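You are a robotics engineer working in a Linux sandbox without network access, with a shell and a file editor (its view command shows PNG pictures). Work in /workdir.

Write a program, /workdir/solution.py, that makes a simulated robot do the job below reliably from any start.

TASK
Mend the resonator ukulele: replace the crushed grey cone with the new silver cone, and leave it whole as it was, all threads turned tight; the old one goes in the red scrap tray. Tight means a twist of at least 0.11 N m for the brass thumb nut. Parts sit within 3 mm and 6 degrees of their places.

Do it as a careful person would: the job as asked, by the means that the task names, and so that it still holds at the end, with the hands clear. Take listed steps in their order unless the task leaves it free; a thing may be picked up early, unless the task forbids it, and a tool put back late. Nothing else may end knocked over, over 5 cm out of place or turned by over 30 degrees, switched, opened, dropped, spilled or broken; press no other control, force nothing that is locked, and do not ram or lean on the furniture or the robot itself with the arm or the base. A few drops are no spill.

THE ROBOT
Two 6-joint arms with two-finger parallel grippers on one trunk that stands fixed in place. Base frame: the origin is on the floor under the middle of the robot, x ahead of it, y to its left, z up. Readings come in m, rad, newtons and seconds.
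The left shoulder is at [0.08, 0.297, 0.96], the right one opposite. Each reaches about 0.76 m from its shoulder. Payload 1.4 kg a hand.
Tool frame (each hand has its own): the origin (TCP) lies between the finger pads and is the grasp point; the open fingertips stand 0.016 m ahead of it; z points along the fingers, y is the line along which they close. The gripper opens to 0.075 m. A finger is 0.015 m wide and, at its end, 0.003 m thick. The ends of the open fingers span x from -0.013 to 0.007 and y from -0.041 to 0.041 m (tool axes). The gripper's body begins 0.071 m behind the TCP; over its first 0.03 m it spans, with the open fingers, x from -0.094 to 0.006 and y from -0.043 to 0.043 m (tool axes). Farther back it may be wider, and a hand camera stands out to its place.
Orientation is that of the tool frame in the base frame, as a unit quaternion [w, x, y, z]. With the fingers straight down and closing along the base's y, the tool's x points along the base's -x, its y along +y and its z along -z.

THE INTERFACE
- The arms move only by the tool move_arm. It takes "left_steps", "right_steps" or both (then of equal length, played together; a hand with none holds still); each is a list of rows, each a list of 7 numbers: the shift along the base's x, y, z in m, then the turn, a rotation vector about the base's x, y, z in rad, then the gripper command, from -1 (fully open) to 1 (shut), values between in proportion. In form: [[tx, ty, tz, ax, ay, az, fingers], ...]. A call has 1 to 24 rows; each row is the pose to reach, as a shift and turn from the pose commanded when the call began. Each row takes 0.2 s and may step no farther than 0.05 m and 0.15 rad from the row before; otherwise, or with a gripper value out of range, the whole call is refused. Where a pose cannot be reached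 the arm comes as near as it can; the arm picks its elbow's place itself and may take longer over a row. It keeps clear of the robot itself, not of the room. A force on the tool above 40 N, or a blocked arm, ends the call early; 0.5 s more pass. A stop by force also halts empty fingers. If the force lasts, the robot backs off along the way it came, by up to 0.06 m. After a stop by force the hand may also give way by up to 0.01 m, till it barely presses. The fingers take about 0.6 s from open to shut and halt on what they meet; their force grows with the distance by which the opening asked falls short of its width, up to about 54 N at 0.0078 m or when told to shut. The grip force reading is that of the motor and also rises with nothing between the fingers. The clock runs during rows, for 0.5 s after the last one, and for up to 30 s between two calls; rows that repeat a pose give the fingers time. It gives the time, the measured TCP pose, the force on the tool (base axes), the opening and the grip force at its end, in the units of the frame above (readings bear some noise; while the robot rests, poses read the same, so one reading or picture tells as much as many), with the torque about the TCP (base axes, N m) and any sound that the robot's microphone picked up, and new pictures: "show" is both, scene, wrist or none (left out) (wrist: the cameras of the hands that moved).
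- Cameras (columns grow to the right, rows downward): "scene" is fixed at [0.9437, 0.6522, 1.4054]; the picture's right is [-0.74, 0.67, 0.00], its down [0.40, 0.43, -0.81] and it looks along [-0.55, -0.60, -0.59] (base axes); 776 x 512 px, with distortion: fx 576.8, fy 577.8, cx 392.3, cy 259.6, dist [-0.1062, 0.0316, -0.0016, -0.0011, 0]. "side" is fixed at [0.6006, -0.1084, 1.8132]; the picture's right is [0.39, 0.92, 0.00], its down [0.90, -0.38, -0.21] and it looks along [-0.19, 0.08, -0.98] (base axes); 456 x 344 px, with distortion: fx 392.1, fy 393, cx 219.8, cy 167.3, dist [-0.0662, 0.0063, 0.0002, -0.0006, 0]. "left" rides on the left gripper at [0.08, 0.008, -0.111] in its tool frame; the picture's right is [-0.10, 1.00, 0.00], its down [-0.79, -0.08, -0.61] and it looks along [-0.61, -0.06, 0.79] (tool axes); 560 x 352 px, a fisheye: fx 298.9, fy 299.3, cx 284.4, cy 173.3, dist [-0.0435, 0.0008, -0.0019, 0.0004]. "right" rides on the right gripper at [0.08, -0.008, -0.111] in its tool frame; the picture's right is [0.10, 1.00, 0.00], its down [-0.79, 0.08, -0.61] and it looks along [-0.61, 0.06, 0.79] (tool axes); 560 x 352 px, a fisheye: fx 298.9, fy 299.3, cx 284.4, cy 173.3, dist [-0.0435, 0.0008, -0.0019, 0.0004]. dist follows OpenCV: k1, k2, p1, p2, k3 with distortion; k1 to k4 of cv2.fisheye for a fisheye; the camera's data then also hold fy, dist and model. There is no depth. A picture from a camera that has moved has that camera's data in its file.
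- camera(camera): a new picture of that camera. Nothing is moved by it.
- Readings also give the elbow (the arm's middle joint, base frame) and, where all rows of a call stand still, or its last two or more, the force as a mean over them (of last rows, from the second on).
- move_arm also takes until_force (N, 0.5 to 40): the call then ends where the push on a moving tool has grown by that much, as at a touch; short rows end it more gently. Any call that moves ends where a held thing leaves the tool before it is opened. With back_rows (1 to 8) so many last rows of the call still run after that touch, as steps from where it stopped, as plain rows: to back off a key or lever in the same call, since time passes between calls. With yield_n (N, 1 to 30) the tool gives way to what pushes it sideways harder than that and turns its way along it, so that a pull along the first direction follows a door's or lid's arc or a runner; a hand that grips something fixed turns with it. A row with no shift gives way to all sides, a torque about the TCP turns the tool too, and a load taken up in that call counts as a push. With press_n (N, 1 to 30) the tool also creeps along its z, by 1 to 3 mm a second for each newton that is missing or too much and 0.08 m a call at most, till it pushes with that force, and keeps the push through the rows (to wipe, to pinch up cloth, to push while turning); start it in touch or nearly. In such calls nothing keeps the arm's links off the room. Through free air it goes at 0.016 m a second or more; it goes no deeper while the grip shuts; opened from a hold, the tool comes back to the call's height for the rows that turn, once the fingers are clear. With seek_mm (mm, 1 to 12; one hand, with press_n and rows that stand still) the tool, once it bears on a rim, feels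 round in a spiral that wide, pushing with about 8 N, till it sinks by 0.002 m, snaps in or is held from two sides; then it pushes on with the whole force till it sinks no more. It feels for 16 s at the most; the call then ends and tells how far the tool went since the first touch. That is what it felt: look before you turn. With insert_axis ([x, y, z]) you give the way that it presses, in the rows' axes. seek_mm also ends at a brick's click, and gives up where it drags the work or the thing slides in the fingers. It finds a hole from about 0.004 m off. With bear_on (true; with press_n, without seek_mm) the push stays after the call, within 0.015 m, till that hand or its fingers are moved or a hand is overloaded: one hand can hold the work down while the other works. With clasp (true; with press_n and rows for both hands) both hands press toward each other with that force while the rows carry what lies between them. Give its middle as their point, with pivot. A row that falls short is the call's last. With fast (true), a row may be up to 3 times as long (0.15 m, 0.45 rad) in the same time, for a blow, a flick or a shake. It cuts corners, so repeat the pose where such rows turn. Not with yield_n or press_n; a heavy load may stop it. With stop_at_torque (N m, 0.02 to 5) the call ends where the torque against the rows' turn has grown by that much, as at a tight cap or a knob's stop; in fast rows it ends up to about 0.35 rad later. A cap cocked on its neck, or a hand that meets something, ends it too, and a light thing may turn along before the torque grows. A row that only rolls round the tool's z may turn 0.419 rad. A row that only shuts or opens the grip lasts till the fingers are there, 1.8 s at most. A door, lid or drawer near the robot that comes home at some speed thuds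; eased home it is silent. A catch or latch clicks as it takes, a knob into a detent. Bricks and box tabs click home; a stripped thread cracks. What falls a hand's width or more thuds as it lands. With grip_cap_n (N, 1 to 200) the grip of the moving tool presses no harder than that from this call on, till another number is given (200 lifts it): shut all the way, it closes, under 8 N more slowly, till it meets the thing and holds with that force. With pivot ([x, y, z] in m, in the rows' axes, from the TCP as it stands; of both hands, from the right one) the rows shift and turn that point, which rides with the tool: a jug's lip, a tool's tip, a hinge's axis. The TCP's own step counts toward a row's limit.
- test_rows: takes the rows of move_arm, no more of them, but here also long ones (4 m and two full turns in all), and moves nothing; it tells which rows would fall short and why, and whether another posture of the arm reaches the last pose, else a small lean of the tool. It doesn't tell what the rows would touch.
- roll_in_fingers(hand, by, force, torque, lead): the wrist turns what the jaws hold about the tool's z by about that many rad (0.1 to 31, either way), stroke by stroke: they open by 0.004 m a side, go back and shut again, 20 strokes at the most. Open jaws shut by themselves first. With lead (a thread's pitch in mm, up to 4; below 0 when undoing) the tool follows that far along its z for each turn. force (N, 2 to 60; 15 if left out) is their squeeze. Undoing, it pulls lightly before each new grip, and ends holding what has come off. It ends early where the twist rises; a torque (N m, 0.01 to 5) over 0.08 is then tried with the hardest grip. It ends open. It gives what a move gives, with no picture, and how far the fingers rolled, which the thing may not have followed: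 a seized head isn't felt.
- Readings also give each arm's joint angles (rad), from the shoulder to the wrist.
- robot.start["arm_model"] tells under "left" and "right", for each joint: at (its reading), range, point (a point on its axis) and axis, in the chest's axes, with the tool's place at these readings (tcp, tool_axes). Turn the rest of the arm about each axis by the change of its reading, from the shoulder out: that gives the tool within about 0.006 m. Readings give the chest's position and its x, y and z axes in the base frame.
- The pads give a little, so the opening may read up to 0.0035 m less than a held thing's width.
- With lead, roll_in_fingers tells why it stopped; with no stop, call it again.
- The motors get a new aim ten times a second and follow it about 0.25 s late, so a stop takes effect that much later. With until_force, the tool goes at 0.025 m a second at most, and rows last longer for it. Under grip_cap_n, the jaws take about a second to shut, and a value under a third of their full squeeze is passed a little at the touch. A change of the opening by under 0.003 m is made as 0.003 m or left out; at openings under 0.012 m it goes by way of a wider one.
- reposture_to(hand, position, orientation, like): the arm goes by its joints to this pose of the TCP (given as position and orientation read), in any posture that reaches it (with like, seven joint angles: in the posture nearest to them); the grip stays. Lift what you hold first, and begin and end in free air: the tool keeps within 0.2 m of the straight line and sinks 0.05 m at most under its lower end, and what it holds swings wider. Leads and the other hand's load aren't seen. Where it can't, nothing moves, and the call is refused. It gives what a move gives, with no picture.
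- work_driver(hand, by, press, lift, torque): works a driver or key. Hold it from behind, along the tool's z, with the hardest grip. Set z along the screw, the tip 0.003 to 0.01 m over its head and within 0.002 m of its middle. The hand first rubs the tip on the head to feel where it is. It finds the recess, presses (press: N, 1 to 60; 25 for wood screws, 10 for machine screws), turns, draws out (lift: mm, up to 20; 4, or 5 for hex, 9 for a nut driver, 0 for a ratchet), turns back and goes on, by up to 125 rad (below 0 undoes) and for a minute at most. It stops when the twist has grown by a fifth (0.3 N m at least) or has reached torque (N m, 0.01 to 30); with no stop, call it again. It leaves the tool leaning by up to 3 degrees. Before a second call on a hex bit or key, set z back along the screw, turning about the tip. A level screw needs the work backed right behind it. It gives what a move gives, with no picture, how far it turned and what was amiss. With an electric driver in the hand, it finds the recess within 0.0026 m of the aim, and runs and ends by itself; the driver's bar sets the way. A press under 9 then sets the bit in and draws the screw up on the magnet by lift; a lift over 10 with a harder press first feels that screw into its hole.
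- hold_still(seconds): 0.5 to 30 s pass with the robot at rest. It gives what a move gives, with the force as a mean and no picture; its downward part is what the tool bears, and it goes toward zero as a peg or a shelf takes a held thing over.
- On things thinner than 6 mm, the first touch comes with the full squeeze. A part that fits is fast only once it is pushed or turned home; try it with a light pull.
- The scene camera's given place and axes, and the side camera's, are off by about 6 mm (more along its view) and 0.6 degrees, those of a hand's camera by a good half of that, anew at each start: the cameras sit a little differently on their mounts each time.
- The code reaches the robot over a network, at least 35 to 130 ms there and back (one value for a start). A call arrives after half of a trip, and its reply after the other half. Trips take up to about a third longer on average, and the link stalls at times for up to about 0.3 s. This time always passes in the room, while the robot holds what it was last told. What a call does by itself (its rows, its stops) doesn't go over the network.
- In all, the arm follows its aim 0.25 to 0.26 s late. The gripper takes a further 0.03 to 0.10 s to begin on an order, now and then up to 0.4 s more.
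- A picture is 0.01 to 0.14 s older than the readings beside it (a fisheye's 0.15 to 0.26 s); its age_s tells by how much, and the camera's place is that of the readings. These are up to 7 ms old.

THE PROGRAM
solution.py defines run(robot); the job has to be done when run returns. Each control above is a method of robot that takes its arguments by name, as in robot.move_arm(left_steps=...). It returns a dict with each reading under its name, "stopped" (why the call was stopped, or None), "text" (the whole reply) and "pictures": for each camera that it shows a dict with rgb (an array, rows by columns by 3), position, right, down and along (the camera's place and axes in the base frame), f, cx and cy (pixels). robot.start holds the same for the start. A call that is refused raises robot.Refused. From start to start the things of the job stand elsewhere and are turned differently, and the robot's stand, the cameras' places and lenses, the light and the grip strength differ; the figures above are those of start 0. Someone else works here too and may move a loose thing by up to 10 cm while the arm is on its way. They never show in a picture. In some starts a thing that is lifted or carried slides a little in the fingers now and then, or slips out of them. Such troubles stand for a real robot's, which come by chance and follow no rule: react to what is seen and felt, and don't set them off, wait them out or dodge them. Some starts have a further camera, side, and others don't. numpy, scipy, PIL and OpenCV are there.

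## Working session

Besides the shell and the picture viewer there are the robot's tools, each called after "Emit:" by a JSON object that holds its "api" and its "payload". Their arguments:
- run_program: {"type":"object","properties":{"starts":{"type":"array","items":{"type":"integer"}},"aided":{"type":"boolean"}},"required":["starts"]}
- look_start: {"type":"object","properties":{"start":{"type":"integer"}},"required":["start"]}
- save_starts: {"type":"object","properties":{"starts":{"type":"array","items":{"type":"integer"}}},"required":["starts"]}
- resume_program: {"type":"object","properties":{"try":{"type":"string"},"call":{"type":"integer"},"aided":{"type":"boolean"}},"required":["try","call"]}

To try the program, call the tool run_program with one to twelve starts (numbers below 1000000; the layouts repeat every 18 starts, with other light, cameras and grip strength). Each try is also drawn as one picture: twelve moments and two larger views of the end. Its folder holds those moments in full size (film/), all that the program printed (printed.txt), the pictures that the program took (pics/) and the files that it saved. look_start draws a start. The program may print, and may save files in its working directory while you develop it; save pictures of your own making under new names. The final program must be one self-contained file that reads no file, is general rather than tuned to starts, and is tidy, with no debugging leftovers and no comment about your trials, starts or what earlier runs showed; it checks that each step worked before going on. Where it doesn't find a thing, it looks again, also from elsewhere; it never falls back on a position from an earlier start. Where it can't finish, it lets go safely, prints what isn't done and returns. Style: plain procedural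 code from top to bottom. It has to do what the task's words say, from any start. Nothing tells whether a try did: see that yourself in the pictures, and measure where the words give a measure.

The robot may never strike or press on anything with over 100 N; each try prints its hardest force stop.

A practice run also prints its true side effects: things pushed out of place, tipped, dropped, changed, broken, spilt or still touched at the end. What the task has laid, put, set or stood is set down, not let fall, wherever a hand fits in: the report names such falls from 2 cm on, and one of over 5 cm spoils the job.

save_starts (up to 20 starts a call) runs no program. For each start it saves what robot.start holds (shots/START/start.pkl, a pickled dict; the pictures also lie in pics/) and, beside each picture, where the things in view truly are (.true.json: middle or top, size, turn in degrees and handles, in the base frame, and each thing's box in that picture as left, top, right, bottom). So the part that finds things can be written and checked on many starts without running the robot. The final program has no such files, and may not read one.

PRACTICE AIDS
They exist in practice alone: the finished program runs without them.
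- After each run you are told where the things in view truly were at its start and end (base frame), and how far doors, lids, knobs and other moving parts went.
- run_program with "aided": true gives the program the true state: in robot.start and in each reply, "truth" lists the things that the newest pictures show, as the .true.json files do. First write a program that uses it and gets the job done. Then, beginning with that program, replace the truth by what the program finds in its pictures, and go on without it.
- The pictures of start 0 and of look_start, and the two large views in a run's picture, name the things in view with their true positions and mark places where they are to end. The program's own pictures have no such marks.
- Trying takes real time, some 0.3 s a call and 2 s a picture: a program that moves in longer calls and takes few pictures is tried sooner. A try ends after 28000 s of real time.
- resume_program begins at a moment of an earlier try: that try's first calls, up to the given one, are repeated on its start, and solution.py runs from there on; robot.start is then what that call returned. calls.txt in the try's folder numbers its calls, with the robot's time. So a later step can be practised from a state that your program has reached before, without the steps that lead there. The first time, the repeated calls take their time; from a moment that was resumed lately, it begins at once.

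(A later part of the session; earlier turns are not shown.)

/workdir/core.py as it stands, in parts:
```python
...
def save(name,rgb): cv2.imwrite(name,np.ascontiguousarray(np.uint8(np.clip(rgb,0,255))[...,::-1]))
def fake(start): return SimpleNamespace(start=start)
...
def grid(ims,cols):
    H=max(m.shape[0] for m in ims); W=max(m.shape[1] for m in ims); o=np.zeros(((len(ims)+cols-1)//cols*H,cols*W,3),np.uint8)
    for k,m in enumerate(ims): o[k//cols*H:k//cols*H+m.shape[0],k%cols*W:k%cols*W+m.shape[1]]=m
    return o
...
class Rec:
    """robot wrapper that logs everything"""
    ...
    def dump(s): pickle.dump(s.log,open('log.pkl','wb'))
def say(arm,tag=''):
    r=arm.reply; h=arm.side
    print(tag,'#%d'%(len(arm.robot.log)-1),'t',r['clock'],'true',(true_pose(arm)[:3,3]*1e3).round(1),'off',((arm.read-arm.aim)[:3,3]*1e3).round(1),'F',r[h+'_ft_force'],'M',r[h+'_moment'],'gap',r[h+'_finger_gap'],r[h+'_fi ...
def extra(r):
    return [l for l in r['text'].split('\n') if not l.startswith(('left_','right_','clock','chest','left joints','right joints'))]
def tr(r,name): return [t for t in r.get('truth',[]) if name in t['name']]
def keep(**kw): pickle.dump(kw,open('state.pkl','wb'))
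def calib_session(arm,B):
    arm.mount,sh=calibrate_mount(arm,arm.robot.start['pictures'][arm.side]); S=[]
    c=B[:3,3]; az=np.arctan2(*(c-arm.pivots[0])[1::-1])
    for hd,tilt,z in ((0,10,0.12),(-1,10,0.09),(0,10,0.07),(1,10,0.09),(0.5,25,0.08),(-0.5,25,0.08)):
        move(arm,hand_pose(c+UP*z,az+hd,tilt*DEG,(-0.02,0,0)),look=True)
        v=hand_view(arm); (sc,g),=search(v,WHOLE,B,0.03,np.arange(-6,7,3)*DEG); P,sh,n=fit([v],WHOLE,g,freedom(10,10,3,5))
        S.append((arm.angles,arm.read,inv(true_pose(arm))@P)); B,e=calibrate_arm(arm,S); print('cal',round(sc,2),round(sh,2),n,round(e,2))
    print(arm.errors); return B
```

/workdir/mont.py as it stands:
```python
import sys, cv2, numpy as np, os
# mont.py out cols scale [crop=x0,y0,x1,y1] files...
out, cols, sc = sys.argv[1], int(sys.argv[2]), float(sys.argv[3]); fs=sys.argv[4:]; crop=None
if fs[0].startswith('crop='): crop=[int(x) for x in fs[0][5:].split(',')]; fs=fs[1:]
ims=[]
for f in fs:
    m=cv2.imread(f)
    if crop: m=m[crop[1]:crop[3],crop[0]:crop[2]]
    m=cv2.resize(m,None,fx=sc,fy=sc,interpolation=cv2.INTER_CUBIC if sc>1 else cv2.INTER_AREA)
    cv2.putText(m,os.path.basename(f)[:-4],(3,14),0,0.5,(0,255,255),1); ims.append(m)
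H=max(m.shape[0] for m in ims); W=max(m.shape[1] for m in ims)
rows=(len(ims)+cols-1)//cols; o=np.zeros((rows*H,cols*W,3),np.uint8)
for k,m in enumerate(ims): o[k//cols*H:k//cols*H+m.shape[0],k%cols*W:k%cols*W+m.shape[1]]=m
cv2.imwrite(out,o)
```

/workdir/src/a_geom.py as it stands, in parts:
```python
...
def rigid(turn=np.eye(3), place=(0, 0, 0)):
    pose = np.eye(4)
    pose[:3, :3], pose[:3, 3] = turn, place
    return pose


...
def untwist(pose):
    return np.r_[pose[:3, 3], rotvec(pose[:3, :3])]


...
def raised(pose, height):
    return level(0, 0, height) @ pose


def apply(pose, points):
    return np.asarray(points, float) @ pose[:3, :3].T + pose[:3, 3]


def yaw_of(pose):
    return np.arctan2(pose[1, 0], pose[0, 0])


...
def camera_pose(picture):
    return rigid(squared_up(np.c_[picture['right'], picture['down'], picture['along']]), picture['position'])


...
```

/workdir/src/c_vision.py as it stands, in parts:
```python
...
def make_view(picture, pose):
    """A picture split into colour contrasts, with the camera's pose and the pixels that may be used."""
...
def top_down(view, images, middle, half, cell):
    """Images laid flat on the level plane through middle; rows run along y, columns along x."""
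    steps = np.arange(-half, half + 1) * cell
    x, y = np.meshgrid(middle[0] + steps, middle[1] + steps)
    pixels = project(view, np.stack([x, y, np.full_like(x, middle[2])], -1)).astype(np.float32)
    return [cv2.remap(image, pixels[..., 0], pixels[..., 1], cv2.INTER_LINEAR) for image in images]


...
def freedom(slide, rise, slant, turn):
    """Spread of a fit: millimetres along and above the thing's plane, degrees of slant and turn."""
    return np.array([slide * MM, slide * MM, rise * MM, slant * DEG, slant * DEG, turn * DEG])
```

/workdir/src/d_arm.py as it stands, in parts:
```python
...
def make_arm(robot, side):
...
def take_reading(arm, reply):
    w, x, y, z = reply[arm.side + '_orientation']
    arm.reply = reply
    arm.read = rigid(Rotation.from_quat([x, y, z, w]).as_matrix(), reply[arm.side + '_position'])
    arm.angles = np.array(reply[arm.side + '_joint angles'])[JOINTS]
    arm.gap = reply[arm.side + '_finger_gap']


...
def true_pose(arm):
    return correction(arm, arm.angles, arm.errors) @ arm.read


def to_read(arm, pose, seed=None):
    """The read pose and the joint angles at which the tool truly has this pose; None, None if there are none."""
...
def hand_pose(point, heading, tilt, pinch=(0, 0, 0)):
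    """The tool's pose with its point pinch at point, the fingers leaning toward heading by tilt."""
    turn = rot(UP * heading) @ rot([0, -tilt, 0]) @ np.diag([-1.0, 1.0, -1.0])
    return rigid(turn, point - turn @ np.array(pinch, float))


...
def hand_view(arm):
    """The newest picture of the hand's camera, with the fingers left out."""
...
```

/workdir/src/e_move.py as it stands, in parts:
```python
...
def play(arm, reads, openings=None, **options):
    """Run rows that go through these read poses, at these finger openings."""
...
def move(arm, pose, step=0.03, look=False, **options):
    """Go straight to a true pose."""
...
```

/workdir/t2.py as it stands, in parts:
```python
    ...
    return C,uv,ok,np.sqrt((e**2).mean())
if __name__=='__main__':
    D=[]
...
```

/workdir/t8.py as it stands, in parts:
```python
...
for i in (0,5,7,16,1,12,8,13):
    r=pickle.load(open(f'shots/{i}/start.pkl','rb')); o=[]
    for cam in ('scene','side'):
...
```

View /workdir/v/a.png

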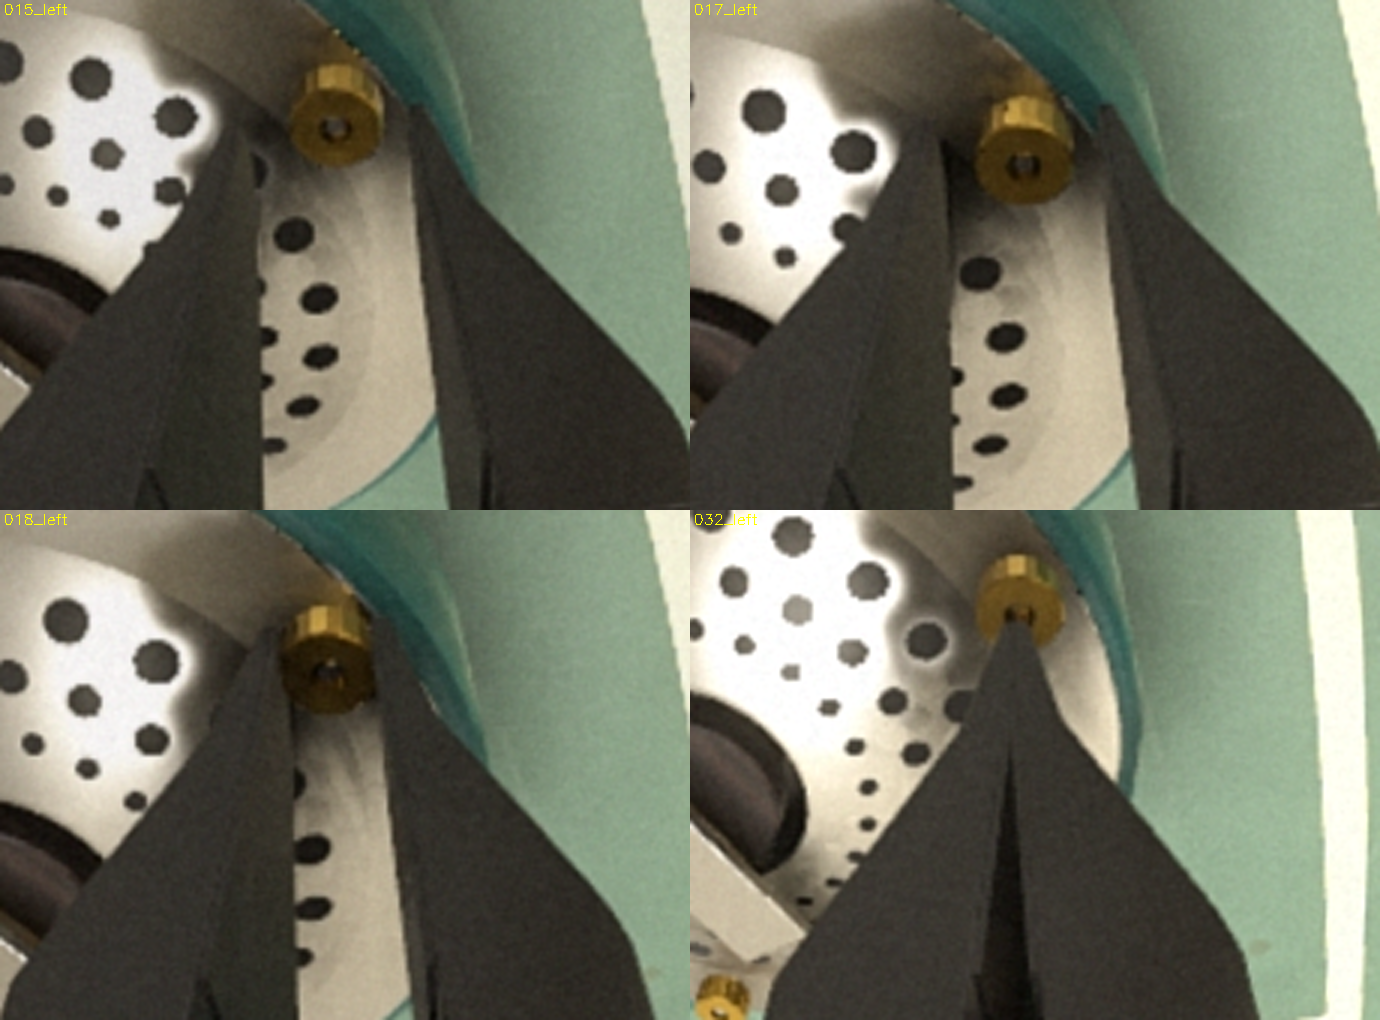

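```bash
cd /workdir; cat >> core.py <<'EOF'
def restore(robot,run,call,side='left'):
    """arm and log as they were at a call of an earlier run"""
    log=pickle.load(open(f'/workdir/runs/{run}/log.pkl','rb'))[:call+1]; st=pickle.load(open(f'/workdir/runs/{run}/state.pkl','rb'))
    arm=make_arm(fake(log[0][2]),side); arm.robot=robot; robot.log[:]=log; robot.start=log[0][2]
    if side=='left': arm.errors,arm.mount=st['errors'],st['mount']
    aim=arm.read
    for n,kw,r in log[1:]:
        if side+'_position' in r: take_reading(arm,r)
        if side+'_steps' in kw and n=='move_arm':
            row=np.array(kw[side+'_steps'][-1]); aim=rigid(rot(row[3:6])@aim[:3,:3],aim[:3,3]+row[:3]); arm.opening=(1-row[6])*0.0375
            off=untwist(inv(aim)@arm.read)
            if r['stopped'] or 'press_n' in kw or norm(off[:3])>0.012: aim=arm.read
    arm.aim=aim; keep(**st); return arm,st
def path(arm,poses,openings=None,**o):
    seed=arm.angles; reads=[]
    for p in poses:
        r,seed=to_read(arm,p,seed); reads.append(r)
    return play(arm,reads,openings,**o)
EOF
cat > solution.py <<'EOF'
import sys; sys.path.insert(0,'/workdir')
from core import *
def run(robot):
    robot=Rec(robot)
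    try: go(robot)
    finally: robot.dump()
def go(robot):
    arm,st=restore(robot,'006_start10',8); B=st['B']
    p=apply(B,STUDS[0]); az=np.arctan2(*(p-arm.pivots[0])[1::-1]); tilt=10*DEG; H=100*DEG
    arm.opening=0.024
    for z in (0.03,0.0045):
        T=hand_pose(apply(B,STUDS[0]+UP*z),az-H,tilt,(0,0,0.016))
        move(arm,T,look=True); v=hand_view(arm); B,sh,n=fit([v],WHOLE,B,freedom(5,5,1,2))
        print(sh,n,'tip in body',apply(inv(B)@true_pose(arm),[0,0,0.016])*1e3); say(arm)
    z=0.0045
    for k in range(11):
        t0=time.time()
        P=lambda h,z: hand_pose(apply(B,STUDS[0]+UP*z),az+h,tilt,(0,0,0.016))
        hs=np.linspace(-H,H,10); dz=0.001*H/np.pi
        poses=[P(-H,z)]+[P(h,z+dz*i/9) for i,h in enumerate(hs)][1:]+[P(H,z+dz)]
        ops=[0.013]*len(poses); z+=dz
        poses+=[P(H,z)]+[P(h,z) for h in hs[::-1][1:]]+[P(-H,z)]; ops+=[0.024]*(len(poses)-len(ops))
        path(arm,poses,ops,fast=True,show='wrist'); say(arm,'stroke %d'%k)
        print('   real',round(time.time()-t0,1),[(t['centre'],t['yaw'],t['tilt'],t['foot_top_z']) for t in tr(arm.reply,'nut')[:1]+tr(arm.reply,'body')])
EOF
```

```text
(no output)
```

Emit:
{"api": "resume_program", "payload": {"try": "006_start10", "call": 8, "aided": true}}

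```text
start 10: the program ran to its end; ended at 85 s after 13 calls; force stops 0; side effects: none; picture: runs/007_start10/film.png
truly, at the start (base frame, m): teal resonator ukulele body middle [0.366, 0.102, 0.774], turned -74.0 degrees; new silver cone middle [0.325, 0.389, 0.758], turned -98.0 degrees; round wooden bridge middle [0.356, 0.138, 0.813], turned -74.0 degrees; silver cover plate middle [0.356, 0.138, 0.813], turned -74.0 degrees; brass thumb nut middle [0.332, 0.22, 0.805], turned -74.0 degrees; brass thumb nut middle [0.434, 0.104, 0.805], turned -74.0 degrees; brass thumb nut middle [0.309, 0.067, 0.805], turned -74.0 degrees; crushed grey cone middle [0.356, 0.138, 0.792], turned -74.0 degrees; scrap top [0.345, -0.202, 0.744], turned -89.0 degrees; red scrap tray middle [0.345, -0.202, 0.754], turned -89.0 degrees; polishing cloth middle [0.544, 0.43, 0.76], its own corners [[0.553, 0.39, 0.741], [0.618, 0.45, 0.741], [0.565, 0.371, 0.765], [0.422, 0.464, 0.741]], 22% lying open; brass baseplate middle [0.5, -0.202, 0.747], turned -90.0 degrees; wound coil middle [0.585, -0.192, 0.746], turned -90.0 degrees
truly, at the end (base frame, m): teal resonator ukulele body middle [0.366, 0.102, 0.774], turned -74.0 degrees; new silver cone middle [0.325, 0.389, 0.758], turned -98.0 degrees; round wooden bridge middle [0.356, 0.138, 0.813], turned -74.0 degrees; silver cover plate middle [0.356, 0.138, 0.813], turned -74.0 degrees; brass thumb nut middle [0.332, 0.22, 0.81], turned -100.0 degrees; brass thumb nut middle [0.434, 0.104, 0.805], turned -74.0 degrees; brass thumb nut middle [0.309, 0.068, 0.805], turned -74.0 degrees; crushed grey cone middle [0.356, 0.138, 0.792], turned -74.0 degrees; scrap top [0.345, -0.202, 0.744],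 turned -89.0 degrees; steel pole piece middle [0.484, -0.491, 0.759], turned -90.0 degrees; steel pole piece middle [0.484, -0.525, 0.759], turned -90.0 degrees; polishing cloth middle [0.544, 0.43, 0.76], its own corners [[0.553, 0.39, 0.741], [0.618, 0.45, 0.741], [0.565, 0.371, 0.765], [0.422, 0.464, 0.741]], 22% lying open; steel pole piece middle [0.484, -0.559, 0.759], turned -90.0 degrees; steel pole piece middle [0.52, -0.491, 0.759], turned -90.0 degrees; red scrap tray middle [0.345, -0.202, 0.754], turned -89.0 degrees; steel pole piece middle [0.52, -0.525, 0.759], turned -90.0 degrees

   real 12.7 [([0.332, 0.22, 0.805], 105.0, 0, [0.801, 0.81]), ([0.366, 0.102, 0.774], -74.0, 0, [0.74, 0.808])]
stroke 1 #12 t 36.4 true [326.3 226.4 819.4] off [ 0.7 -0.8  0.4] F [0.6, -0.6, 0.4] M [0.01, -0.01, 0.0] gap 0.0242 0.0  []
   real 13.6 [([0.332, 0.22, 0.806], -58.0, 0, [0.801, 0.81]), ([0.366, 0.102, 0.774], -74.0, 0, [0.74, 0.808])]
stroke 2 #13 t 41.8 true [326.  227.6 819.7] off [0.4 0.4 0.2] F [-0.3, -0.2, 0.3] M [-0.01, -0.01, 0.05] gap 0.024 0.0  []
   real 13.8 [([0.332, 0.22, 0.806], 141.0, 0, [0.802, 0.811]), ([0.366, 0.102, 0.774], -74.0, 0, [0.74, 0.808])]
stroke 3 #14 t 47.2 true [326.6 227.4 820.5] off [1.  0.2 0.5] F [0.2, -0.6, 0.4] M [0.0, 0.01, -0.01] gap 0.0244 0.0  []
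   real 14.9 [([0.332, 0.22, 0.807], -30.0, 0, [0.802, 0.811]), ([0.366, 0.102, 0.774], -74.0, 0, [0.74, 0.808])]
stroke 4 #15 t 52.9 true [326.  226.7 821.3] off [ 0.4 -0.5  0.7] F [0.1, 0.3, 0.1] M [-0.05, -0.01, -0.02] gap 0.0242 0.2  []
   real 12.8 [([0.332, 0.22, 0.807], 168.0, 0, [0.803, 0.812]), ([0.366, 0.102, 0.774], -74.0, 0, [0.74, 0.808])]
stroke 5 #16 t 58.5 true [326.  227.  821.6] off [ 0.4 -0.2  0.5] F [1.1, 0.1, 0.5] M [0.02, -0.02, 0.03] gap 0.0238 0.1  []
   real 12.5 [([0.332, 0.22, 0.808], 8.0, 0, [0.803, 0.812]), ([0.366, 0.102, 0.774], -74.0, 0, [0.74, 0.808])]
stroke 6 #17 t 63.7 true [326.1 226.8 822.8] off [ 0.4 -0.4  1.1] F [0.2, -0.2, 0.2] M [-0.02, 0.01, -0.01] gap 0.0244 0.0  []
   real 11.5 [([0.332, 0.22, 0.808], -165.0, 0, [0.803, 0.812]), ([0.366, 0.102, 0.774], -74.0, 0, [0.74, 0.808])]
stroke 7 #18 t 69.3 true [326.1 227.2 823. ] off [0.4 0.  0.7] F [0.7, -0.4, 0.9] M [-0.01, -0.02, 0.03] gap 0.0242 0.0  []
   real 11.7 [([0.332, 0.22, 0.808], 34.0, 0, [0.804, 0.813]), ([0.366, 0.102, 0.774], -74.0, 0, [0.74, 0.808])]
stroke 8 #19 t 74.7 true [326.2 226.9 823.6] off [ 0.5 -0.3  0.8] F [-0.6, 0.3, 0.1] M [-0.01, -0.02, 0.02] gap 0.0238 0.1  []
   real 12.3 [([0.332, 0.22, 0.809], -126.0, 0, [0.804, 0.813]), ([0.366, 0.102, 0.774], -74.0, 0, [0.74, 0.808])]
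stroke 9 #20 t 80.2 true [325.9 227.2 824.1] off [0.2 0.  0.7] F [0.3, -0.1, 0.5] M [-0.02, -0.03, 0.03] gap 0.0244 0.1  []
   real 11.3 [([0.332, 0.22, 0.809], 62.0, 0, [0.805, 0.814]), ([0.366, 0.102, 0.774], -74.0, 0, [0.74, 0.808])]
stroke 10 #21 t 85.4 true [326.  227.5 824.6] off [0.3 0.3 0.7] F [-1.3, 0.1, 0.2] M [0.01, -0.03, -0.01] gap 0.0242 0.1  []
   real 9.6 [([0.332, 0.22, 0.81], -100.0, 0, [0.805, 0.814]), ([0.366, 0.102, 0.774], -74.0, 0, [0.74, 0.808])]
```

```bash
cd /workdir; cat > solution.py <<'EOF'
import sys; sys.path.insert(0,'/workdir')
from core import *
def run(robot):
    robot=Rec(robot)
    try: go(robot)
    finally: robot.dump()
def go(robot):
    arm,st=restore(robot,'007_start10',21); B=st['B']
    v=hand_view(arm); B,sh,n=fit([v],np.vstack([PLATE,SOUND_HOLES]),B,freedom(5,5,1,2))
    p=apply(B,STUDS[0]); az=np.arctan2(*(p-arm.pivots[0])[1::-1]); tilt=10*DEG; H=112*DEG
    P=lambda h,z: hand_pose(apply(B,STUDS[0]+UP*z),az+h,tilt,(0,0,0.016))
    z=0.0085; path(arm,[P(-H+0.1,z),P(-H,z)])
    def rep(tag):
        t=tr(arm.reply,'nut')[0]
        print(tag,len(robot.log)-1,arm.reply['clock'],round(time.time()-t0,1),arm.gap,arm.reply['stopped'],t['centre'],t['yaw'],t['tilt'],t['foot_top_z'],extra(arm.reply)); return t
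    hs=np.linspace(-H,H,10); dz=0.0008*H/np.pi; zs=[]
    for k in range(12):
        t0=time.time()
        poses=[P(h,z+dz*i/9) for i,h in enumerate(hs)][1:]
        ops=[0.013]*len(poses); z+=dz
        poses+=[P(h,z) for h in hs[::-1][1:]]; ops+=[0.023]*(len(poses)-len(ops))
        path(arm,poses,ops,fast=True,show='wrist'); t=rep('stroke'); zs.append(t['centre'][2])
        if t['tilt']>3 or (len(zs)>4 and zs[-1]<=zs[-5]) or zs[-1]<zs[0]-0.001: break
        z=min(z,t['foot_top_z'][0]-0.798+0.002)
    path(arm,[P(-H,z)]*2+[P(-H+0.4,z),P(-H+0.8,z)]+[P(-H+0.8,z)]*2,[0.013]*6,fast=True,show='wrist'); rep('grip')
    for up in (0.003,0.006,0.02):
        path(arm,[P(-H+0.8,z+up)]*3,show='wrist'); t=rep('lift'); say(arm)
        if t['centre'][2]<zs[-1]+up*0.4: break
EOF
```

```text
(no output)
```

Emit:
{"api": "resume_program", "payload": {"try": "007_start10", "call": 21, "aided": true}}

```text
start 10: the program ran to its end; ended at 113 s after 10 calls; force stops 0; side effects: ru nut0 is still touched; picture: runs/008_start10/film.png
truly, at the start (base frame, m): teal resonator ukulele body middle [0.366, 0.102, 0.774], turned -74.0 degrees; new silver cone middle [0.325, 0.389, 0.758], turned -98.0 degrees; round wooden bridge middle [0.356, 0.138, 0.813], turned -74.0 degrees; silver cover plate middle [0.356, 0.138, 0.813], turned -74.0 degrees; brass thumb nut middle [0.332, 0.22, 0.805], turned -74.0 degrees; brass thumb nut middle [0.434, 0.104, 0.805], turned -74.0 degrees; brass thumb nut middle [0.309, 0.067, 0.805], turned -74.0 degrees; crushed grey cone middle [0.356, 0.138, 0.792], turned -74.0 degrees; scrap top [0.345, -0.202, 0.744], turned -89.0 degrees; red scrap tray middle [0.345, -0.202, 0.754], turned -89.0 degrees; polishing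 cloth middle [0.544, 0.43, 0.76], its own corners [[0.553, 0.39, 0.741], [0.618, 0.45, 0.741], [0.565, 0.371, 0.765], [0.422, 0.464, 0.741]], 22% lying open; brass baseplate middle [0.5, -0.202, 0.747], turned -90.0 degrees; wound coil middle [0.585, -0.192, 0.746], turned -90.0 degrees
truly, at the end (base frame, m): teal resonator ukulele body middle [0.366, 0.102, 0.774], turned -74.0 degrees; new silver cone middle [0.325, 0.389, 0.758], turned -98.0 degrees; round wooden bridge middle [0.356, 0.138, 0.813], turned -74.0 degrees; silver cover plate middle [0.356, 0.138, 0.813], turned -74.0 degrees; brass thumb nut middle [0.331, 0.22, 0.829], turned -87.0 degrees; brass thumb nut middle [0.434, 0.104, 0.805], turned -74.0 degrees; brass thumb nut middle [0.309, 0.068, 0.805], turned -74.0 degrees; crushed grey cone middle [0.356, 0.138, 0.792], turned -74.0 degrees; scrap top [0.345, -0.202, 0.744], turned -89.0 degrees; steel pole piece middle [0.484, -0.491, 0.759], turned -90.0 degrees; steel pole piece middle [0.484, -0.525, 0.759], turned -90.0 degrees; steel pole piece middle [0.484, -0.559, 0.759], turned -90.0 degrees; steel pole piece middle [0.52, -0.491, 0.759], turned -90.0 degrees; red scrap tray middle [0.345, -0.202, 0.754], turned -89.0 degrees; polishing cloth middle [0.544, 0.43, 0.76], its own corners [[0.553, 0.39, 0.741], [0.618, 0.45, 0.741], [0.565, 0.371, 0.765], [0.422, 0.464, 0.741]], 22% lying open; steel pole piece middle [0.52, -0.525, 0.759], turned -90.0 degrees
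stroke 23 90.6 9.4 0.0235 None [0.332, 0.22, 0.81] 109.0 0 [0.805, 0.814] []
stroke 24 94.9 9.3 0.0229 None [0.332, 0.22, 0.81] -39.0 0 [0.805, 0.814] []
stroke 25 99.1 10.2 0.0231 None [0.332, 0.219, 0.81] 168.0 0 [0.805, 0.814] []
stroke 26 103.3 9.5 0.0235 None [0.332, 0.219, 0.81] 16.0 0 [0.805, 0.814] []
stroke 27 107.5 8.8 0.0231 None [0.333, 0.22, 0.81] -132.0 0 [0.805, 0.814] []
grip 28 109.5 14.9 0.0152 None [0.332, 0.22, 0.81] -87.0 0 [0.805, 0.814] []
lift 29 110.7 19.6 0.0152 None [0.332, 0.22, 0.812] -87.0 0 [0.807, 0.816] []
 #29 t 110.7 true [323.2 224.9 825.1] off [ 0.1 -1.1 -0.8] F [1.1, 0.1, -0.8] M [0.0, -0.01, -0.02] gap 0.0152 16.8  []
lift 30 111.9 23.2 0.0152 None [0.331, 0.22, 0.815] -87.0 0 [0.81, 0.819] []
 #30 t 111.9 true [322.9 225.1 828.3] off [-0.3 -0.9 -0.7] F [-0.2, -0.2, -1.4] M [-0.02, -0.01, -0.04] gap 0.0152 16.8  []
lift 31 113.1 26.4 0.0152 None [0.331, 0.22, 0.829] -87.0 0 [0.824, 0.833] []
 #31 t 113.1 true [323.2 225.4 842.7] off [-0.  -0.5 -0.3] F [0.2, 0.0, -1.0] M [-0.04, -0.03, -0.01] gap 0.0152 16.9  []
```

```bash
cd /workdir; cut -c1-250 runs/008*/printed.txt
```

```text
stroke 23 90.6 9.4 0.0235 None [0.332, 0.22, 0.81] 109.0 0 [0.805, 0.814] []
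stroke 24 94.9 9.3 0.0229 None [0.332, 0.22, 0.81] -39.0 0 [0.805, 0.814] []
stroke 25 99.1 10.2 0.0231 None [0.332, 0.219, 0.81] 168.0 0 [0.805, 0.814] []
stroke 26 103.3 9.5 0.0235 None [0.332, 0.219, 0.81] 16.0 0 [0.805, 0.814] []
stroke 27 107.5 8.8 0.0231 None [0.333, 0.22, 0.81] -132.0 0 [0.805, 0.814] []
grip 28 109.5 14.9 0.0152 None [0.332, 0.22, 0.81] -87.0 0 [0.805, 0.814] []
lift 29 110.7 19.6 0.0152 None [0.332, 0.22, 0.812] -87.0 0 [0.807, 0.816] []
 #29 t 110.7 true [323.2 224.9 825.1] off [ 0.1 -1.1 -0.8] F [1.1, 0.1, -0.8] M [0.0, -0.01, -0.02] gap 0.0152 16.8  []
lift 30 111.9 23.2 0.0152 None [0.331, 0.22, 0.815] -87.0 0 [0.81, 0.819] []
 #30 t 111.9 true [322.9 225.1 828.3] off [-0.3 -0.9 -0.7] F [-0.2, -0.2, -1.4] M [-0.02, -0.01, -0.04] gap 0.0152 16.8  []
lift 31 113.1 26.4 0.0152 None [0.331, 0.22, 0.829] -87.0 0 [0.824, 0.833] []
 #31 t 113.1 true [323.2 225.4 842.7] off [-0.  -0.5 -0.3] F [0.2, 0.0, -1.0] M [-0.04, -0.03, -0.01] gap 0.0152 16.9  []
```

```bash
cd /workdir
cat > t10.py <<'EOF'
from core import *
import sys
def topmap(start,name,cell=0.002,half=250):
    p=start['pictures'][name]; v=make_view(p,camera_pose(p))
    im,=top_down(v,[p['rgb']],np.array([0.5,0.1,TABLE]),half,cell)
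    return np.ascontiguousarray(im.transpose(1,0,2)[::-1,::-1])
if __name__=='__main__':
    ims=[]
    for i in map(int,sys.argv[1:]):
        st=pickle.load(open(f'shots/{i}/start.pkl','rb'))
        for n in ('scene','side'):
            im=topmap(st,n)
            for x in np.arange(0.1,1.0,0.1): cv2.putText(im,'%.1f'%x,(0,int(250-(x-0.5)/0.002)),0,0.4,(255,255,0))
            for y in np.arange(-0.3,0.6,0.1): cv2.putText(im,'%.1f'%y,(int(250-(y-0.1)/0.002),495),0,0.4,(255,255,0))
            ims.append(im)
    save('v/a.png',grid(ims,2))
EOF
python3 t10.py 10; python3 mont.py v/b.png 2 3 crop=170,90,400,260 $(ls runs/008*/pics/*left.png | tail -4)
```

```text
(no output)
```

View /workdir/v/a.png

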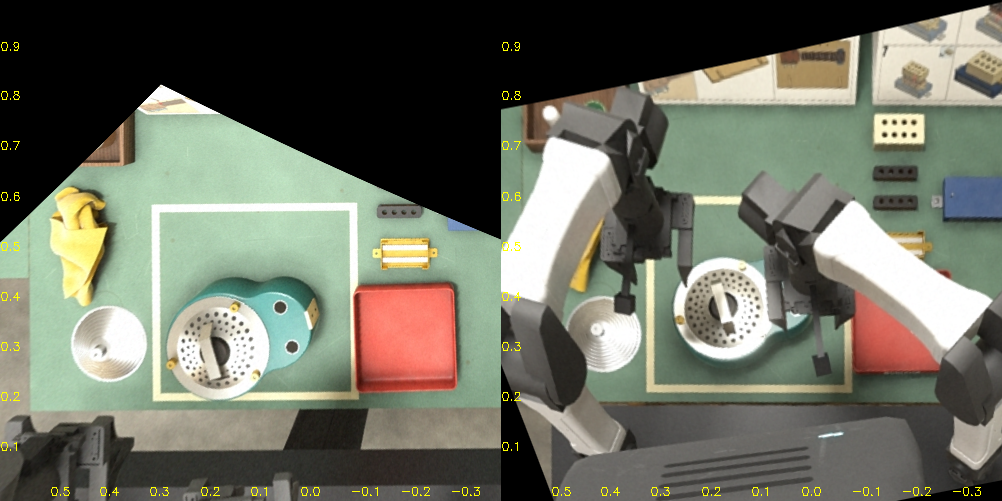

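View /workdir/v/b.png

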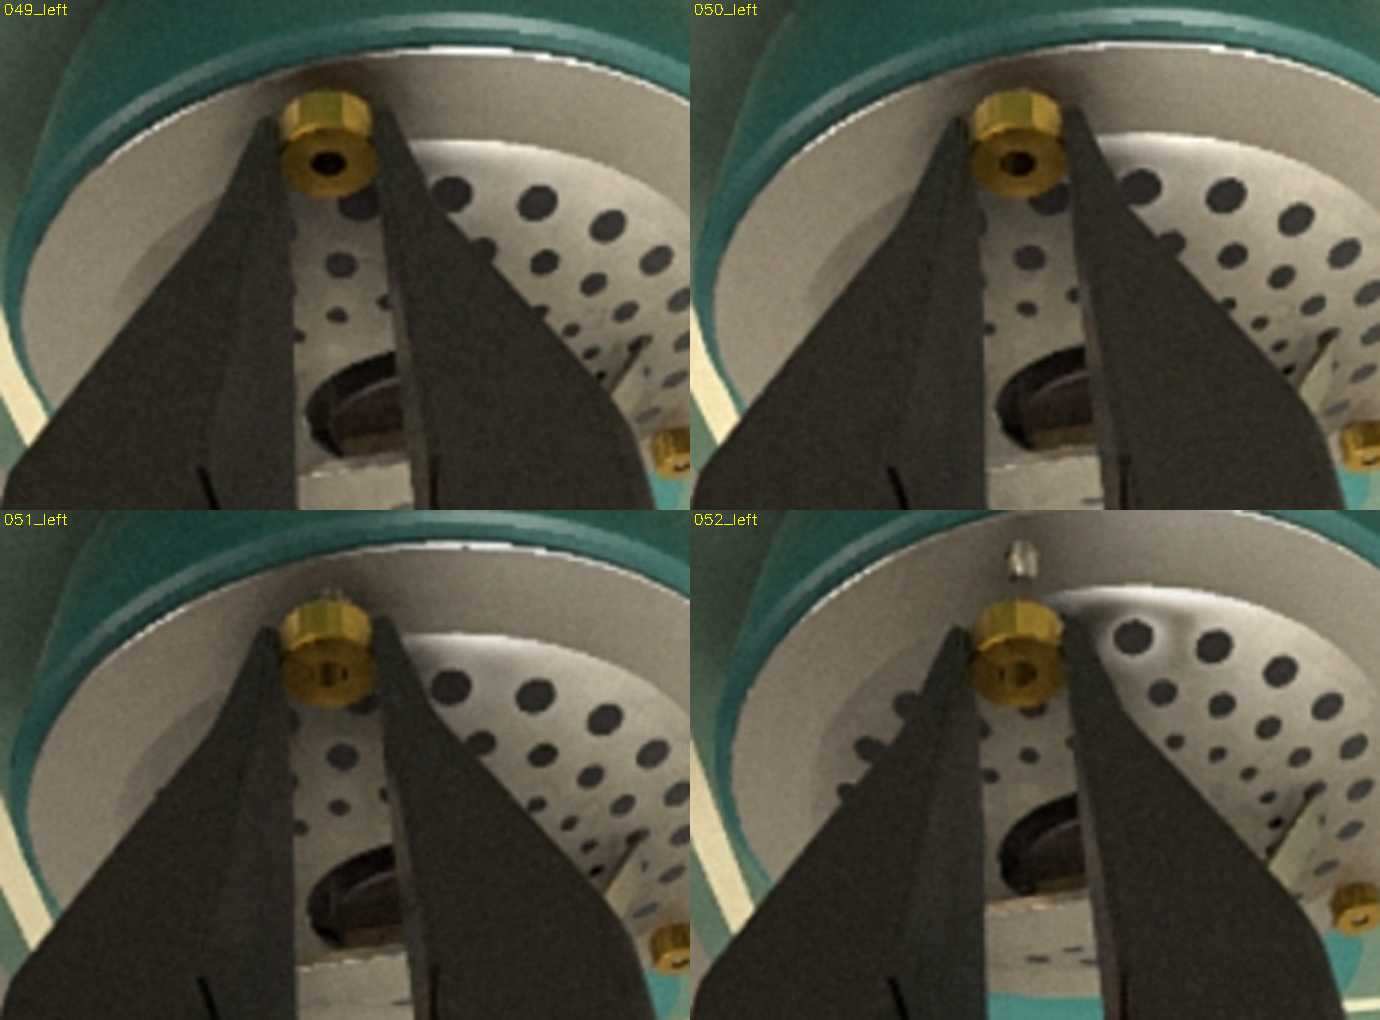

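```bash
cd /workdir; cat >> core.py <<'EOF'
def azim(arm,p): return np.arctan2(*(p-arm.pivots[0])[1::-1])
def brief(arm,name): return [(t['centre'],t['yaw'],t['tilt'],t['foot_top_z'][0]) for t in tr(arm.reply,name)]
def N(arm): return '#%d t%.0f'%(len(arm.robot.log)-1,arm.reply['clock'])
BARE=np.vstack([PLATE,SOUND_HOLES])
TIP=(0,0,0.016)
EOF
cat > solution.py <<'EOF'
import sys; sys.path.insert(0,'/workdir')
from core import *
def run(robot):
    robot=Rec(robot)
    try: go(robot)
    finally: robot.dump()
def go(robot):
    arm,st=restore(robot,'008_start10',31); B=st['B']
    v=hand_view(arm); B,sh,n=fit([v],BARE,B,freedom(5,5,1,2))
    tilt=10*DEG; H=112*DEG
    spots=[np.array([0.44,0.32,TABLE]),np.array([0.48,0.32,TABLE]),np.array([0.52,0.32,TABLE])]
    def park(s,tipz):
        move(arm,raised(true_pose(arm),0.03)); P=hand_pose(s+UP*tipz,azim(arm,s),tilt,TIP)
        move(arm,raised(P,0.11)); move(arm,raised(P,0.01)); move(arm,P,look=True); print('down',N(arm),(true_pose(arm)-P)[:3,3]*1e3,brief(arm,'nut'))
        play(arm,[arm.aim]*2,[0.024]*2); move(arm,raised(P,0.03),look=True); print('parked',N(arm),brief(arm,'nut')); move(arm,raised(P,0.11))
    park(spots[0],0.003)
    for k in (1,2):
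        p=apply(B,STUDS[k]); az=azim(arm,p)
        P=lambda h,z: hand_pose(apply(B,STUDS[k]+UP*z),az+h,tilt,TIP)
        move(arm,P(0,0.05)); 
        for z in (0.025,0.004):
            move(arm,P(-H,z),look=True); B,sh,n=fit([hand_view(arm)],BARE,B,freedom(5,5,1,2),widths=(8,5,3,2))
            print(N(arm),round(sh,2),n,'tip',(apply(inv(B)@true_pose(arm),TIP)-STUDS[k])*1e3)
        hs=np.linspace(-H,H,10); dz=0.0008*H/np.pi*0.93
        for s in range(12):
            poses=[P(h,z+dz*i/9) for i,h in enumerate(hs)][1:]; ops=[0.013]*9; z=min(z+dz,0.009)
            if s<11: poses+=[P(h,z) for h in hs[::-1][1:]]; ops+=[0.023]*9
            look=s%4==3
            if look: poses+=poses[-1:]*2; ops+=ops[-1:]*2
            path(arm,poses,ops,fast=True,**({'show':'wrist'} if look else {}))
            if look:
                B,sh,n=fit([hand_view(arm)],BARE,B,freedom(5,5,1,2))
                print(N(arm),round(sh,2),n,'tip',(apply(inv(B)@true_pose(arm),TIP)-STUDS[k])*1e3,brief(arm,'nut'))
        move(arm,P(H,z+0.004),look=True); print('lift',brief(arm,'nut')); move(arm,P(H,z+0.02))
        park(spots[k],0.003)
    hd=yaw_of(B)+np.pi/2; tilt=15*DEG; arm.opening=0.034
    P=lambda z: hand_pose(apply(B,UP*z),hd,tilt,TIP)
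    for z in (0.1,0.045,0.021):
        move(arm,P(z),look=True); B,sh,n=fit([hand_view(arm)],BARE,B,freedom(5,5,1,2),widths=(8,5,3,2))
        print(N(arm),round(sh,2),n,'tip',(apply(inv(B)@true_pose(arm),TIP))*1e3)
    play(arm,[arm.aim]*3,[0.014]*3,show='wrist'); say(arm,'grip'); print(brief(arm,'cover'))
    for z in (0.026,0.04,0.07): move(arm,P(z),look=True); say(arm); print(brief(arm,'cover'),brief(arm,'bridge'))
    s=np.array([0.58,0.17,TABLE]); Q=hand_pose(s+UP*0.021,azim(arm,s),tilt,TIP)
    move(arm,raised(Q,0.11),look=True); move(arm,raised(Q,0.01),look=True); move(arm,Q,look=True); say(arm); print(brief(arm,'cover'))
    play(arm,[arm.aim]*2,[0.034]*2); move(arm,raised(Q,0.04),look=True); print(brief(arm,'cover')); arm.opening=0.075; move(arm,raised(Q,0.12))
    c=B[:3,3]; az=azim(arm,c)
    for hd,tilt,z in ((0,10,0.12),(-1.5,10,0.06),(0,0,0.04),(1.5,10,0.06),(0.5,30,0.06)):
        move(arm,hand_pose(c+UP*z,az+hd,tilt*DEG,(-0.01,0,0)),look=True)
    robot.camera(camera='scene')
    st['B']=B; keep(**st)
EOF
```

```text
(no output)
```

Emit:
{"api": "resume_program", "payload": {"try": "008_start10", "call": 31, "aided": true}}

```text
start 10: the program crashed; ended at 275 s after 62 calls; force stops 0; side effects: ru cover is still touched; picture: runs/009_start10/film.png
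truly, at the start (base frame, m): teal resonator ukulele body middle [0.366, 0.102, 0.774], turned -74.0 degrees; new silver cone middle [0.325, 0.389, 0.758], turned -98.0 degrees; round wooden bridge middle [0.356, 0.138, 0.813], turned -74.0 degrees; silver cover plate middle [0.356, 0.138, 0.813], turned -74.0 degrees; brass thumb nut middle [0.332, 0.22, 0.805], turned -74.0 degrees; brass thumb nut middle [0.434, 0.104, 0.805], turned -74.0 degrees; brass thumb nut middle [0.309, 0.067, 0.805], turned -74.0 degrees; crushed grey cone middle [0.356, 0.138, 0.792], turned -74.0 degrees; scrap top [0.345, -0.202, 0.744], turned -89.0 degrees; red scrap tray middle [0.345, -0.202, 0.754], turned -89.0 degrees; polishing cloth middle [0.544, 0.43, 0.76], its own corners [[0.553, 0.39, 0.741], [0.618, 0.45, 0.741], [0.565, 0.371, 0.765], [0.422, 0.464, 0.741]], 22% lying open; brass baseplate middle [0.5, -0.202, 0.747], turned -90.0 degrees; wound coil middle [0.585, -0.192, 0.746], turned -90.0 degrees
truly, at the end (base frame, m): teal resonator ukulele body middle [0.366, 0.102, 0.774], turned -74.0 degrees; new silver cone middle [0.325, 0.389, 0.758], turned -98.0 degrees; round wooden bridge middle [0.356, 0.138, 0.813], turned -74.0 degrees; silver cover plate middle [0.355, 0.139, 0.858], turned -74.0 degrees; brass thumb nut middle [0.447, 0.315, 0.744], turned -1.0 degrees; brass thumb nut middle [0.487, 0.316, 0.744], turned 161.0 degrees; brass thumb nut middle [0.528, 0.316, 0.744], turned 107.0 degrees; crushed grey cone middle [0.356, 0.138, 0.792], turned -74.0 degrees; scrap top [0.345, -0.202, 0.744], turned -89.0 degrees; steel pole piece middle [0.484, -0.491, 0.759], turned -90.0 degrees; steel pole piece middle [0.484, -0.525, 0.759], turned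 -90.0 degrees; steel pole piece middle [0.484, -0.559, 0.759], turned -90.0 degrees; steel pole piece middle [0.52, -0.491, 0.759], turned -90.0 degrees; red scrap tray middle [0.345, -0.202, 0.754], turned -89.0 degrees; steel pole piece middle [0.52, -0.525, 0.759], turned -90.0 degrees; pole block middle [0.502, -0.542, 0.747], turned -90.0 degrees
4.0, 0, 0.8)]
#64 t200 0.85 224 tip [ 0.1978 -1.4167 24.9189]
#65 t202 0.77 222 tip [-0.271  -0.5844  6.0014]
#69 t219 0.79 229 tip [0.2731 0.1354 6.511 ] [([0.487, 0.316, 0.744], 161.0, 0, 0.74), ([0.308, 0.068, 0.807], -32.0, 0, 0.802)]
#73 t236 0.77 218 tip [ 0.4802 -0.5182  8.9079] [([0.487, 0.316, 0.744], 161.0, 0, 0.74), ([0.308, 0.068, 0.808], 58.0, 0, 0.804)]
#77 t252 0.92 136 tip [ 0.4882  0.1273 10.1255] [([0.487, 0.316, 0.744], 161.0, 0, 0.74), ([0.309, 0.068, 0.81], 172.0, 1, 0.806)]
lift [([0.487, 0.316, 0.744], 161.0, 0, 0.74), ([0.308, 0.068, 0.813], 172.0, 1, 0.808)]
down #83 t260 [-1.1557  0.2059  2.7436] [([0.447, 0.315, 0.744], -1.0, 0, 0.74), ([0.487, 0.316, 0.744], 161.0, 0, 0.74), ([0.528, 0.317, 0.748], 107.0, 0, 0.744)]
parked #85 t263 [([0.447, 0.315, 0.744], -1.0, 0, 0.74), ([0.487, 0.316, 0.744], 161.0, 0, 0.74), ([0.528, 0.316, 0.744], 107.0, 0, 0.74)]
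#87 t267 0.99 415 tip [  3.2153  -1.6381 102.1531]
#88 t268 0.96 397 tip [ 0.6721 -0.3371 48.0844]
#89 t270 0.93 371 tip [ 0.05   -0.5012 23.2174]
grip #90 t 270.9 true [345.  142.  836.7] off [-0.3  0.1  2.7] F [0.1, -0.6, 3.9] M [0.08, 0.04, -0.04] gap 0.0196 46.7  []
[([0.356, 0.138, 0.813], -74.0, 0, 0.798)]
 #91 t 272.1 true [344.8 142.1 838.4] off [-0.3  0.3 -1.1] F [-0.5, -0.5, -3.1] M [-0.01, -0.02, 0.01] gap 0.0196 46.1  []
[([0.355, 0.139, 0.814], -74.0, 0, 0.799)] [([0.356, 0.138, 0.813], -74.0, 0, 0.805)]
 #92 t 273.3 true [343.9 142.6 852.3] off [-1.2  0.8 -1.2] F [-0.6, -0.1, -3.6] M [0.01, 0.04, 0.0] gap 0.0196 46.8  []
[([0.354, 0.139, 0.828], -74.0, 0, 0.812)] [([0.356, 0.138, 0.813], -74.0, 0, 0.805)]
 #93 t 274.7 true [344.2 141.9 882.3] off [-1.   0.1 -1.2] F [-0.2, -0.2, -3.5] M [-0.03, -0.01, 0.04] gap 0.0196 46.3  []
[([0.355, 0.139, 0.858], -74.0, 0, 0.842)] [([0.356, 0.138, 0.813], -74.0, 0, 0.805)]
Traceback (most recent call last):
  File "solution.py", line 5, in run
    try: go(robot)
         ~~^^^^^^^
  File "solution.py", line 44, in go
    move(arm,raised(Q,0.11),look=True); move(arm,raised(Q,0.01),look=True); move(arm,Q,look=True); say(arm); print(brief(arm,'cover'))
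    ~~~~^^^^^^^^^^^^^^^^^^^^^^^^^^^^^^
  File "/workdir/src/e_move.py", line 31, in move
    raise Trouble('a pose is out of reach')
core.Trouble: a pose is out of reach
```

```bash
cd /workdir; cut -c1-250 runs/009*/printed.txt
```

```text
down #35 t120 [-0.7666 -1.2749  2.0848] [([0.447, 0.315, 0.747], -1.0, 1, 0.743), ([0.434, 0.104, 0.805], -74.0, 0, 0.8), ([0.309, 0.068, 0.805], -74.0, 0, 0.8)]
parked #37 t122 [([0.447, 0.315, 0.744], -1.0, 0, 0.74), ([0.434, 0.104, 0.805], -74.0, 0, 0.8), ([0.309, 0.068, 0.805], -74.0, 0, 0.8)]
#40 t130 0.86 286 tip [ 0.3802 -1.058  23.8847]
#41 t131 0.8 237 tip [-0.2965 -1.9188  5.8245]
#45 t148 0.82 242 tip [0.2403 0.1902 6.2936] [([0.447, 0.315, 0.744], -1.0, 0, 0.74), ([0.434, 0.104, 0.807], 30.0, 0, 0.802), ([0.309, 0.068, 0.805], -74.0, 0, 0.8)]
#49 t166 0.81 247 tip [0.5949 0.3242 9.0431] [([0.447, 0.315, 0.744], -1.0, 0, 0.74), ([0.434, 0.104, 0.809], 113.0, 0, 0.804), ([0.309, 0.068, 0.805], -74.0, 0, 0.8)]
#53 t181 0.73 291 tip [-0.4308  0.2851 10.83  ] [([0.447, 0.315, 0.744], -1.0, 0, 0.74), ([0.434, 0.104, 0.811], -118.0, 0, 0.807), ([0.309, 0.068, 0.805], -74.0, 0, 0.8)]
lift [([0.447, 0.315, 0.744], -1.0, 0, 0.74), ([0.433, 0.104, 0.812], -118.0, 0, 0.808), ([0.309, 0.068, 0.805], -74.0, 0, 0.8)]
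down #59 t190 [-0.5019 -0.0724  1.7298] [([0.447, 0.315, 0.744], -1.0, 0, 0.74), ([0.487, 0.316, 0.748], 161.0, 1, 0.743), ([0.309, 0.068, 0.805], -74.0, 0, 0.8)]
parked #61 t192 [([0.447, 0.315, 0.744], -1.0, 0, 0.74), ([0.487, 0.316, 0.744], 161.0, 0, 0.74), ([0.309, 0.068, 0.805], -74.0, 0, 0.8)]
#64 t200 0.85 224 tip [ 0.1978 -1.4167 24.9189]
#65 t202 0.77 222 tip [-0.271  -0.5844  6.0014]
#69 t219 0.79 229 tip [0.2731 0.1354 6.511 ] [([0.487, 0.316, 0.744], 161.0, 0, 0.74), ([0.308, 0.068, 0.807], -32.0, 0, 0.802)]
#73 t236 0.77 218 tip [ 0.4802 -0.5182  8.9079] [([0.487, 0.316, 0.744], 161.0, 0, 0.74), ([0.308, 0.068, 0.808], 58.0, 0, 0.804)]
#77 t252 0.92 136 tip [ 0.4882  0.1273 10.1255] [([0.487, 0.316, 0.744], 161.0, 0, 0.74), ([0.309, 0.068, 0.81], 172.0, 1, 0.806)]
lift [([0.487, 0.316, 0.744], 161.0, 0, 0.74), ([0.308, 0.068, 0.813], 172.0, 1, 0.808)]
down #83 t260 [-1.1557  0.2059  2.7436] [([0.447, 0.315, 0.744], -1.0, 0, 0.74), ([0.487, 0.316, 0.744], 161.0, 0, 0.74), ([0.528, 0.317, 0.748], 107.0, 0, 0.744)]
parked #85 t263 [([0.447, 0.315, 0.744], -1.0, 0, 0.74), ([0.487, 0.316, 0.744], 161.0, 0, 0.74), ([0.528, 0.316, 0.744], 107.0, 0, 0.74)]
#87 t267 0.99 415 tip [  3.2153  -1.6381 102.1531]
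#88 t268 0.96 397 tip [ 0.6721 -0.3371 48.0844]
#89 t270 0.93 371 tip [ 0.05   -0.5012 23.2174]
grip #90 t 270.9 true [345.  142.  836.7] off [-0.3  0.1  2.7] F [0.1, -0.6, 3.9] M [0.08, 0.04, -0.04] gap 0.0196 46.7  []
[([0.356, 0.138, 0.813], -74.0, 0, 0.798)]
 #91 t 272.1 true [344.8 142.1 838.4] off [-0.3  0.3 -1.1] F [-0.5, -0.5, -3.1] M [-0.01, -0.02, 0.01] gap 0.0196 46.1  []
[([0.355, 0.139, 0.814], -74.0, 0, 0.799)] [([0.356, 0.138, 0.813], -74.0, 0, 0.805)]
 #92 t 273.3 true [343.9 142.6 852.3] off [-1.2  0.8 -1.2] F [-0.6, -0.1, -3.6] M [0.01, 0.04, 0.0] gap 0.0196 46.8  []
[([0.354, 0.139, 0.828], -74.0, 0, 0.812)] [([0.356, 0.138, 0.813], -74.0, 0, 0.805)]
 #93 t 274.7 true [344.2 141.9 882.3] off [-1.   0.1 -1.2] F [-0.2, -0.2, -3.5] M [-0.03, -0.01, 0.04] gap 0.0196 46.3  []
[([0.355, 0.139, 0.858], -74.0, 0, 0.842)] [([0.356, 0.138, 0.813], -74.0, 0, 0.805)]
Traceback (most recent call last):
  File "solution.py", line 5, in run
    try: go(robot)
         ~~^^^^^^^
  File "solution.py", line 44, in go
    move(arm,raised(Q,0.11),look=True); move(arm,raised(Q,0.01),look=True); move(arm,Q,look=True); say(arm); print(brief(arm,'cover'))
    ~~~~^^^^^^^^^^^^^^^^^^^^^^^^^^^^^^
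  File "/workdir/src/e_move.py", line 31, in move
    raise Trouble('a pose is out of reach')
core.Trouble: a pose is out of reach
```

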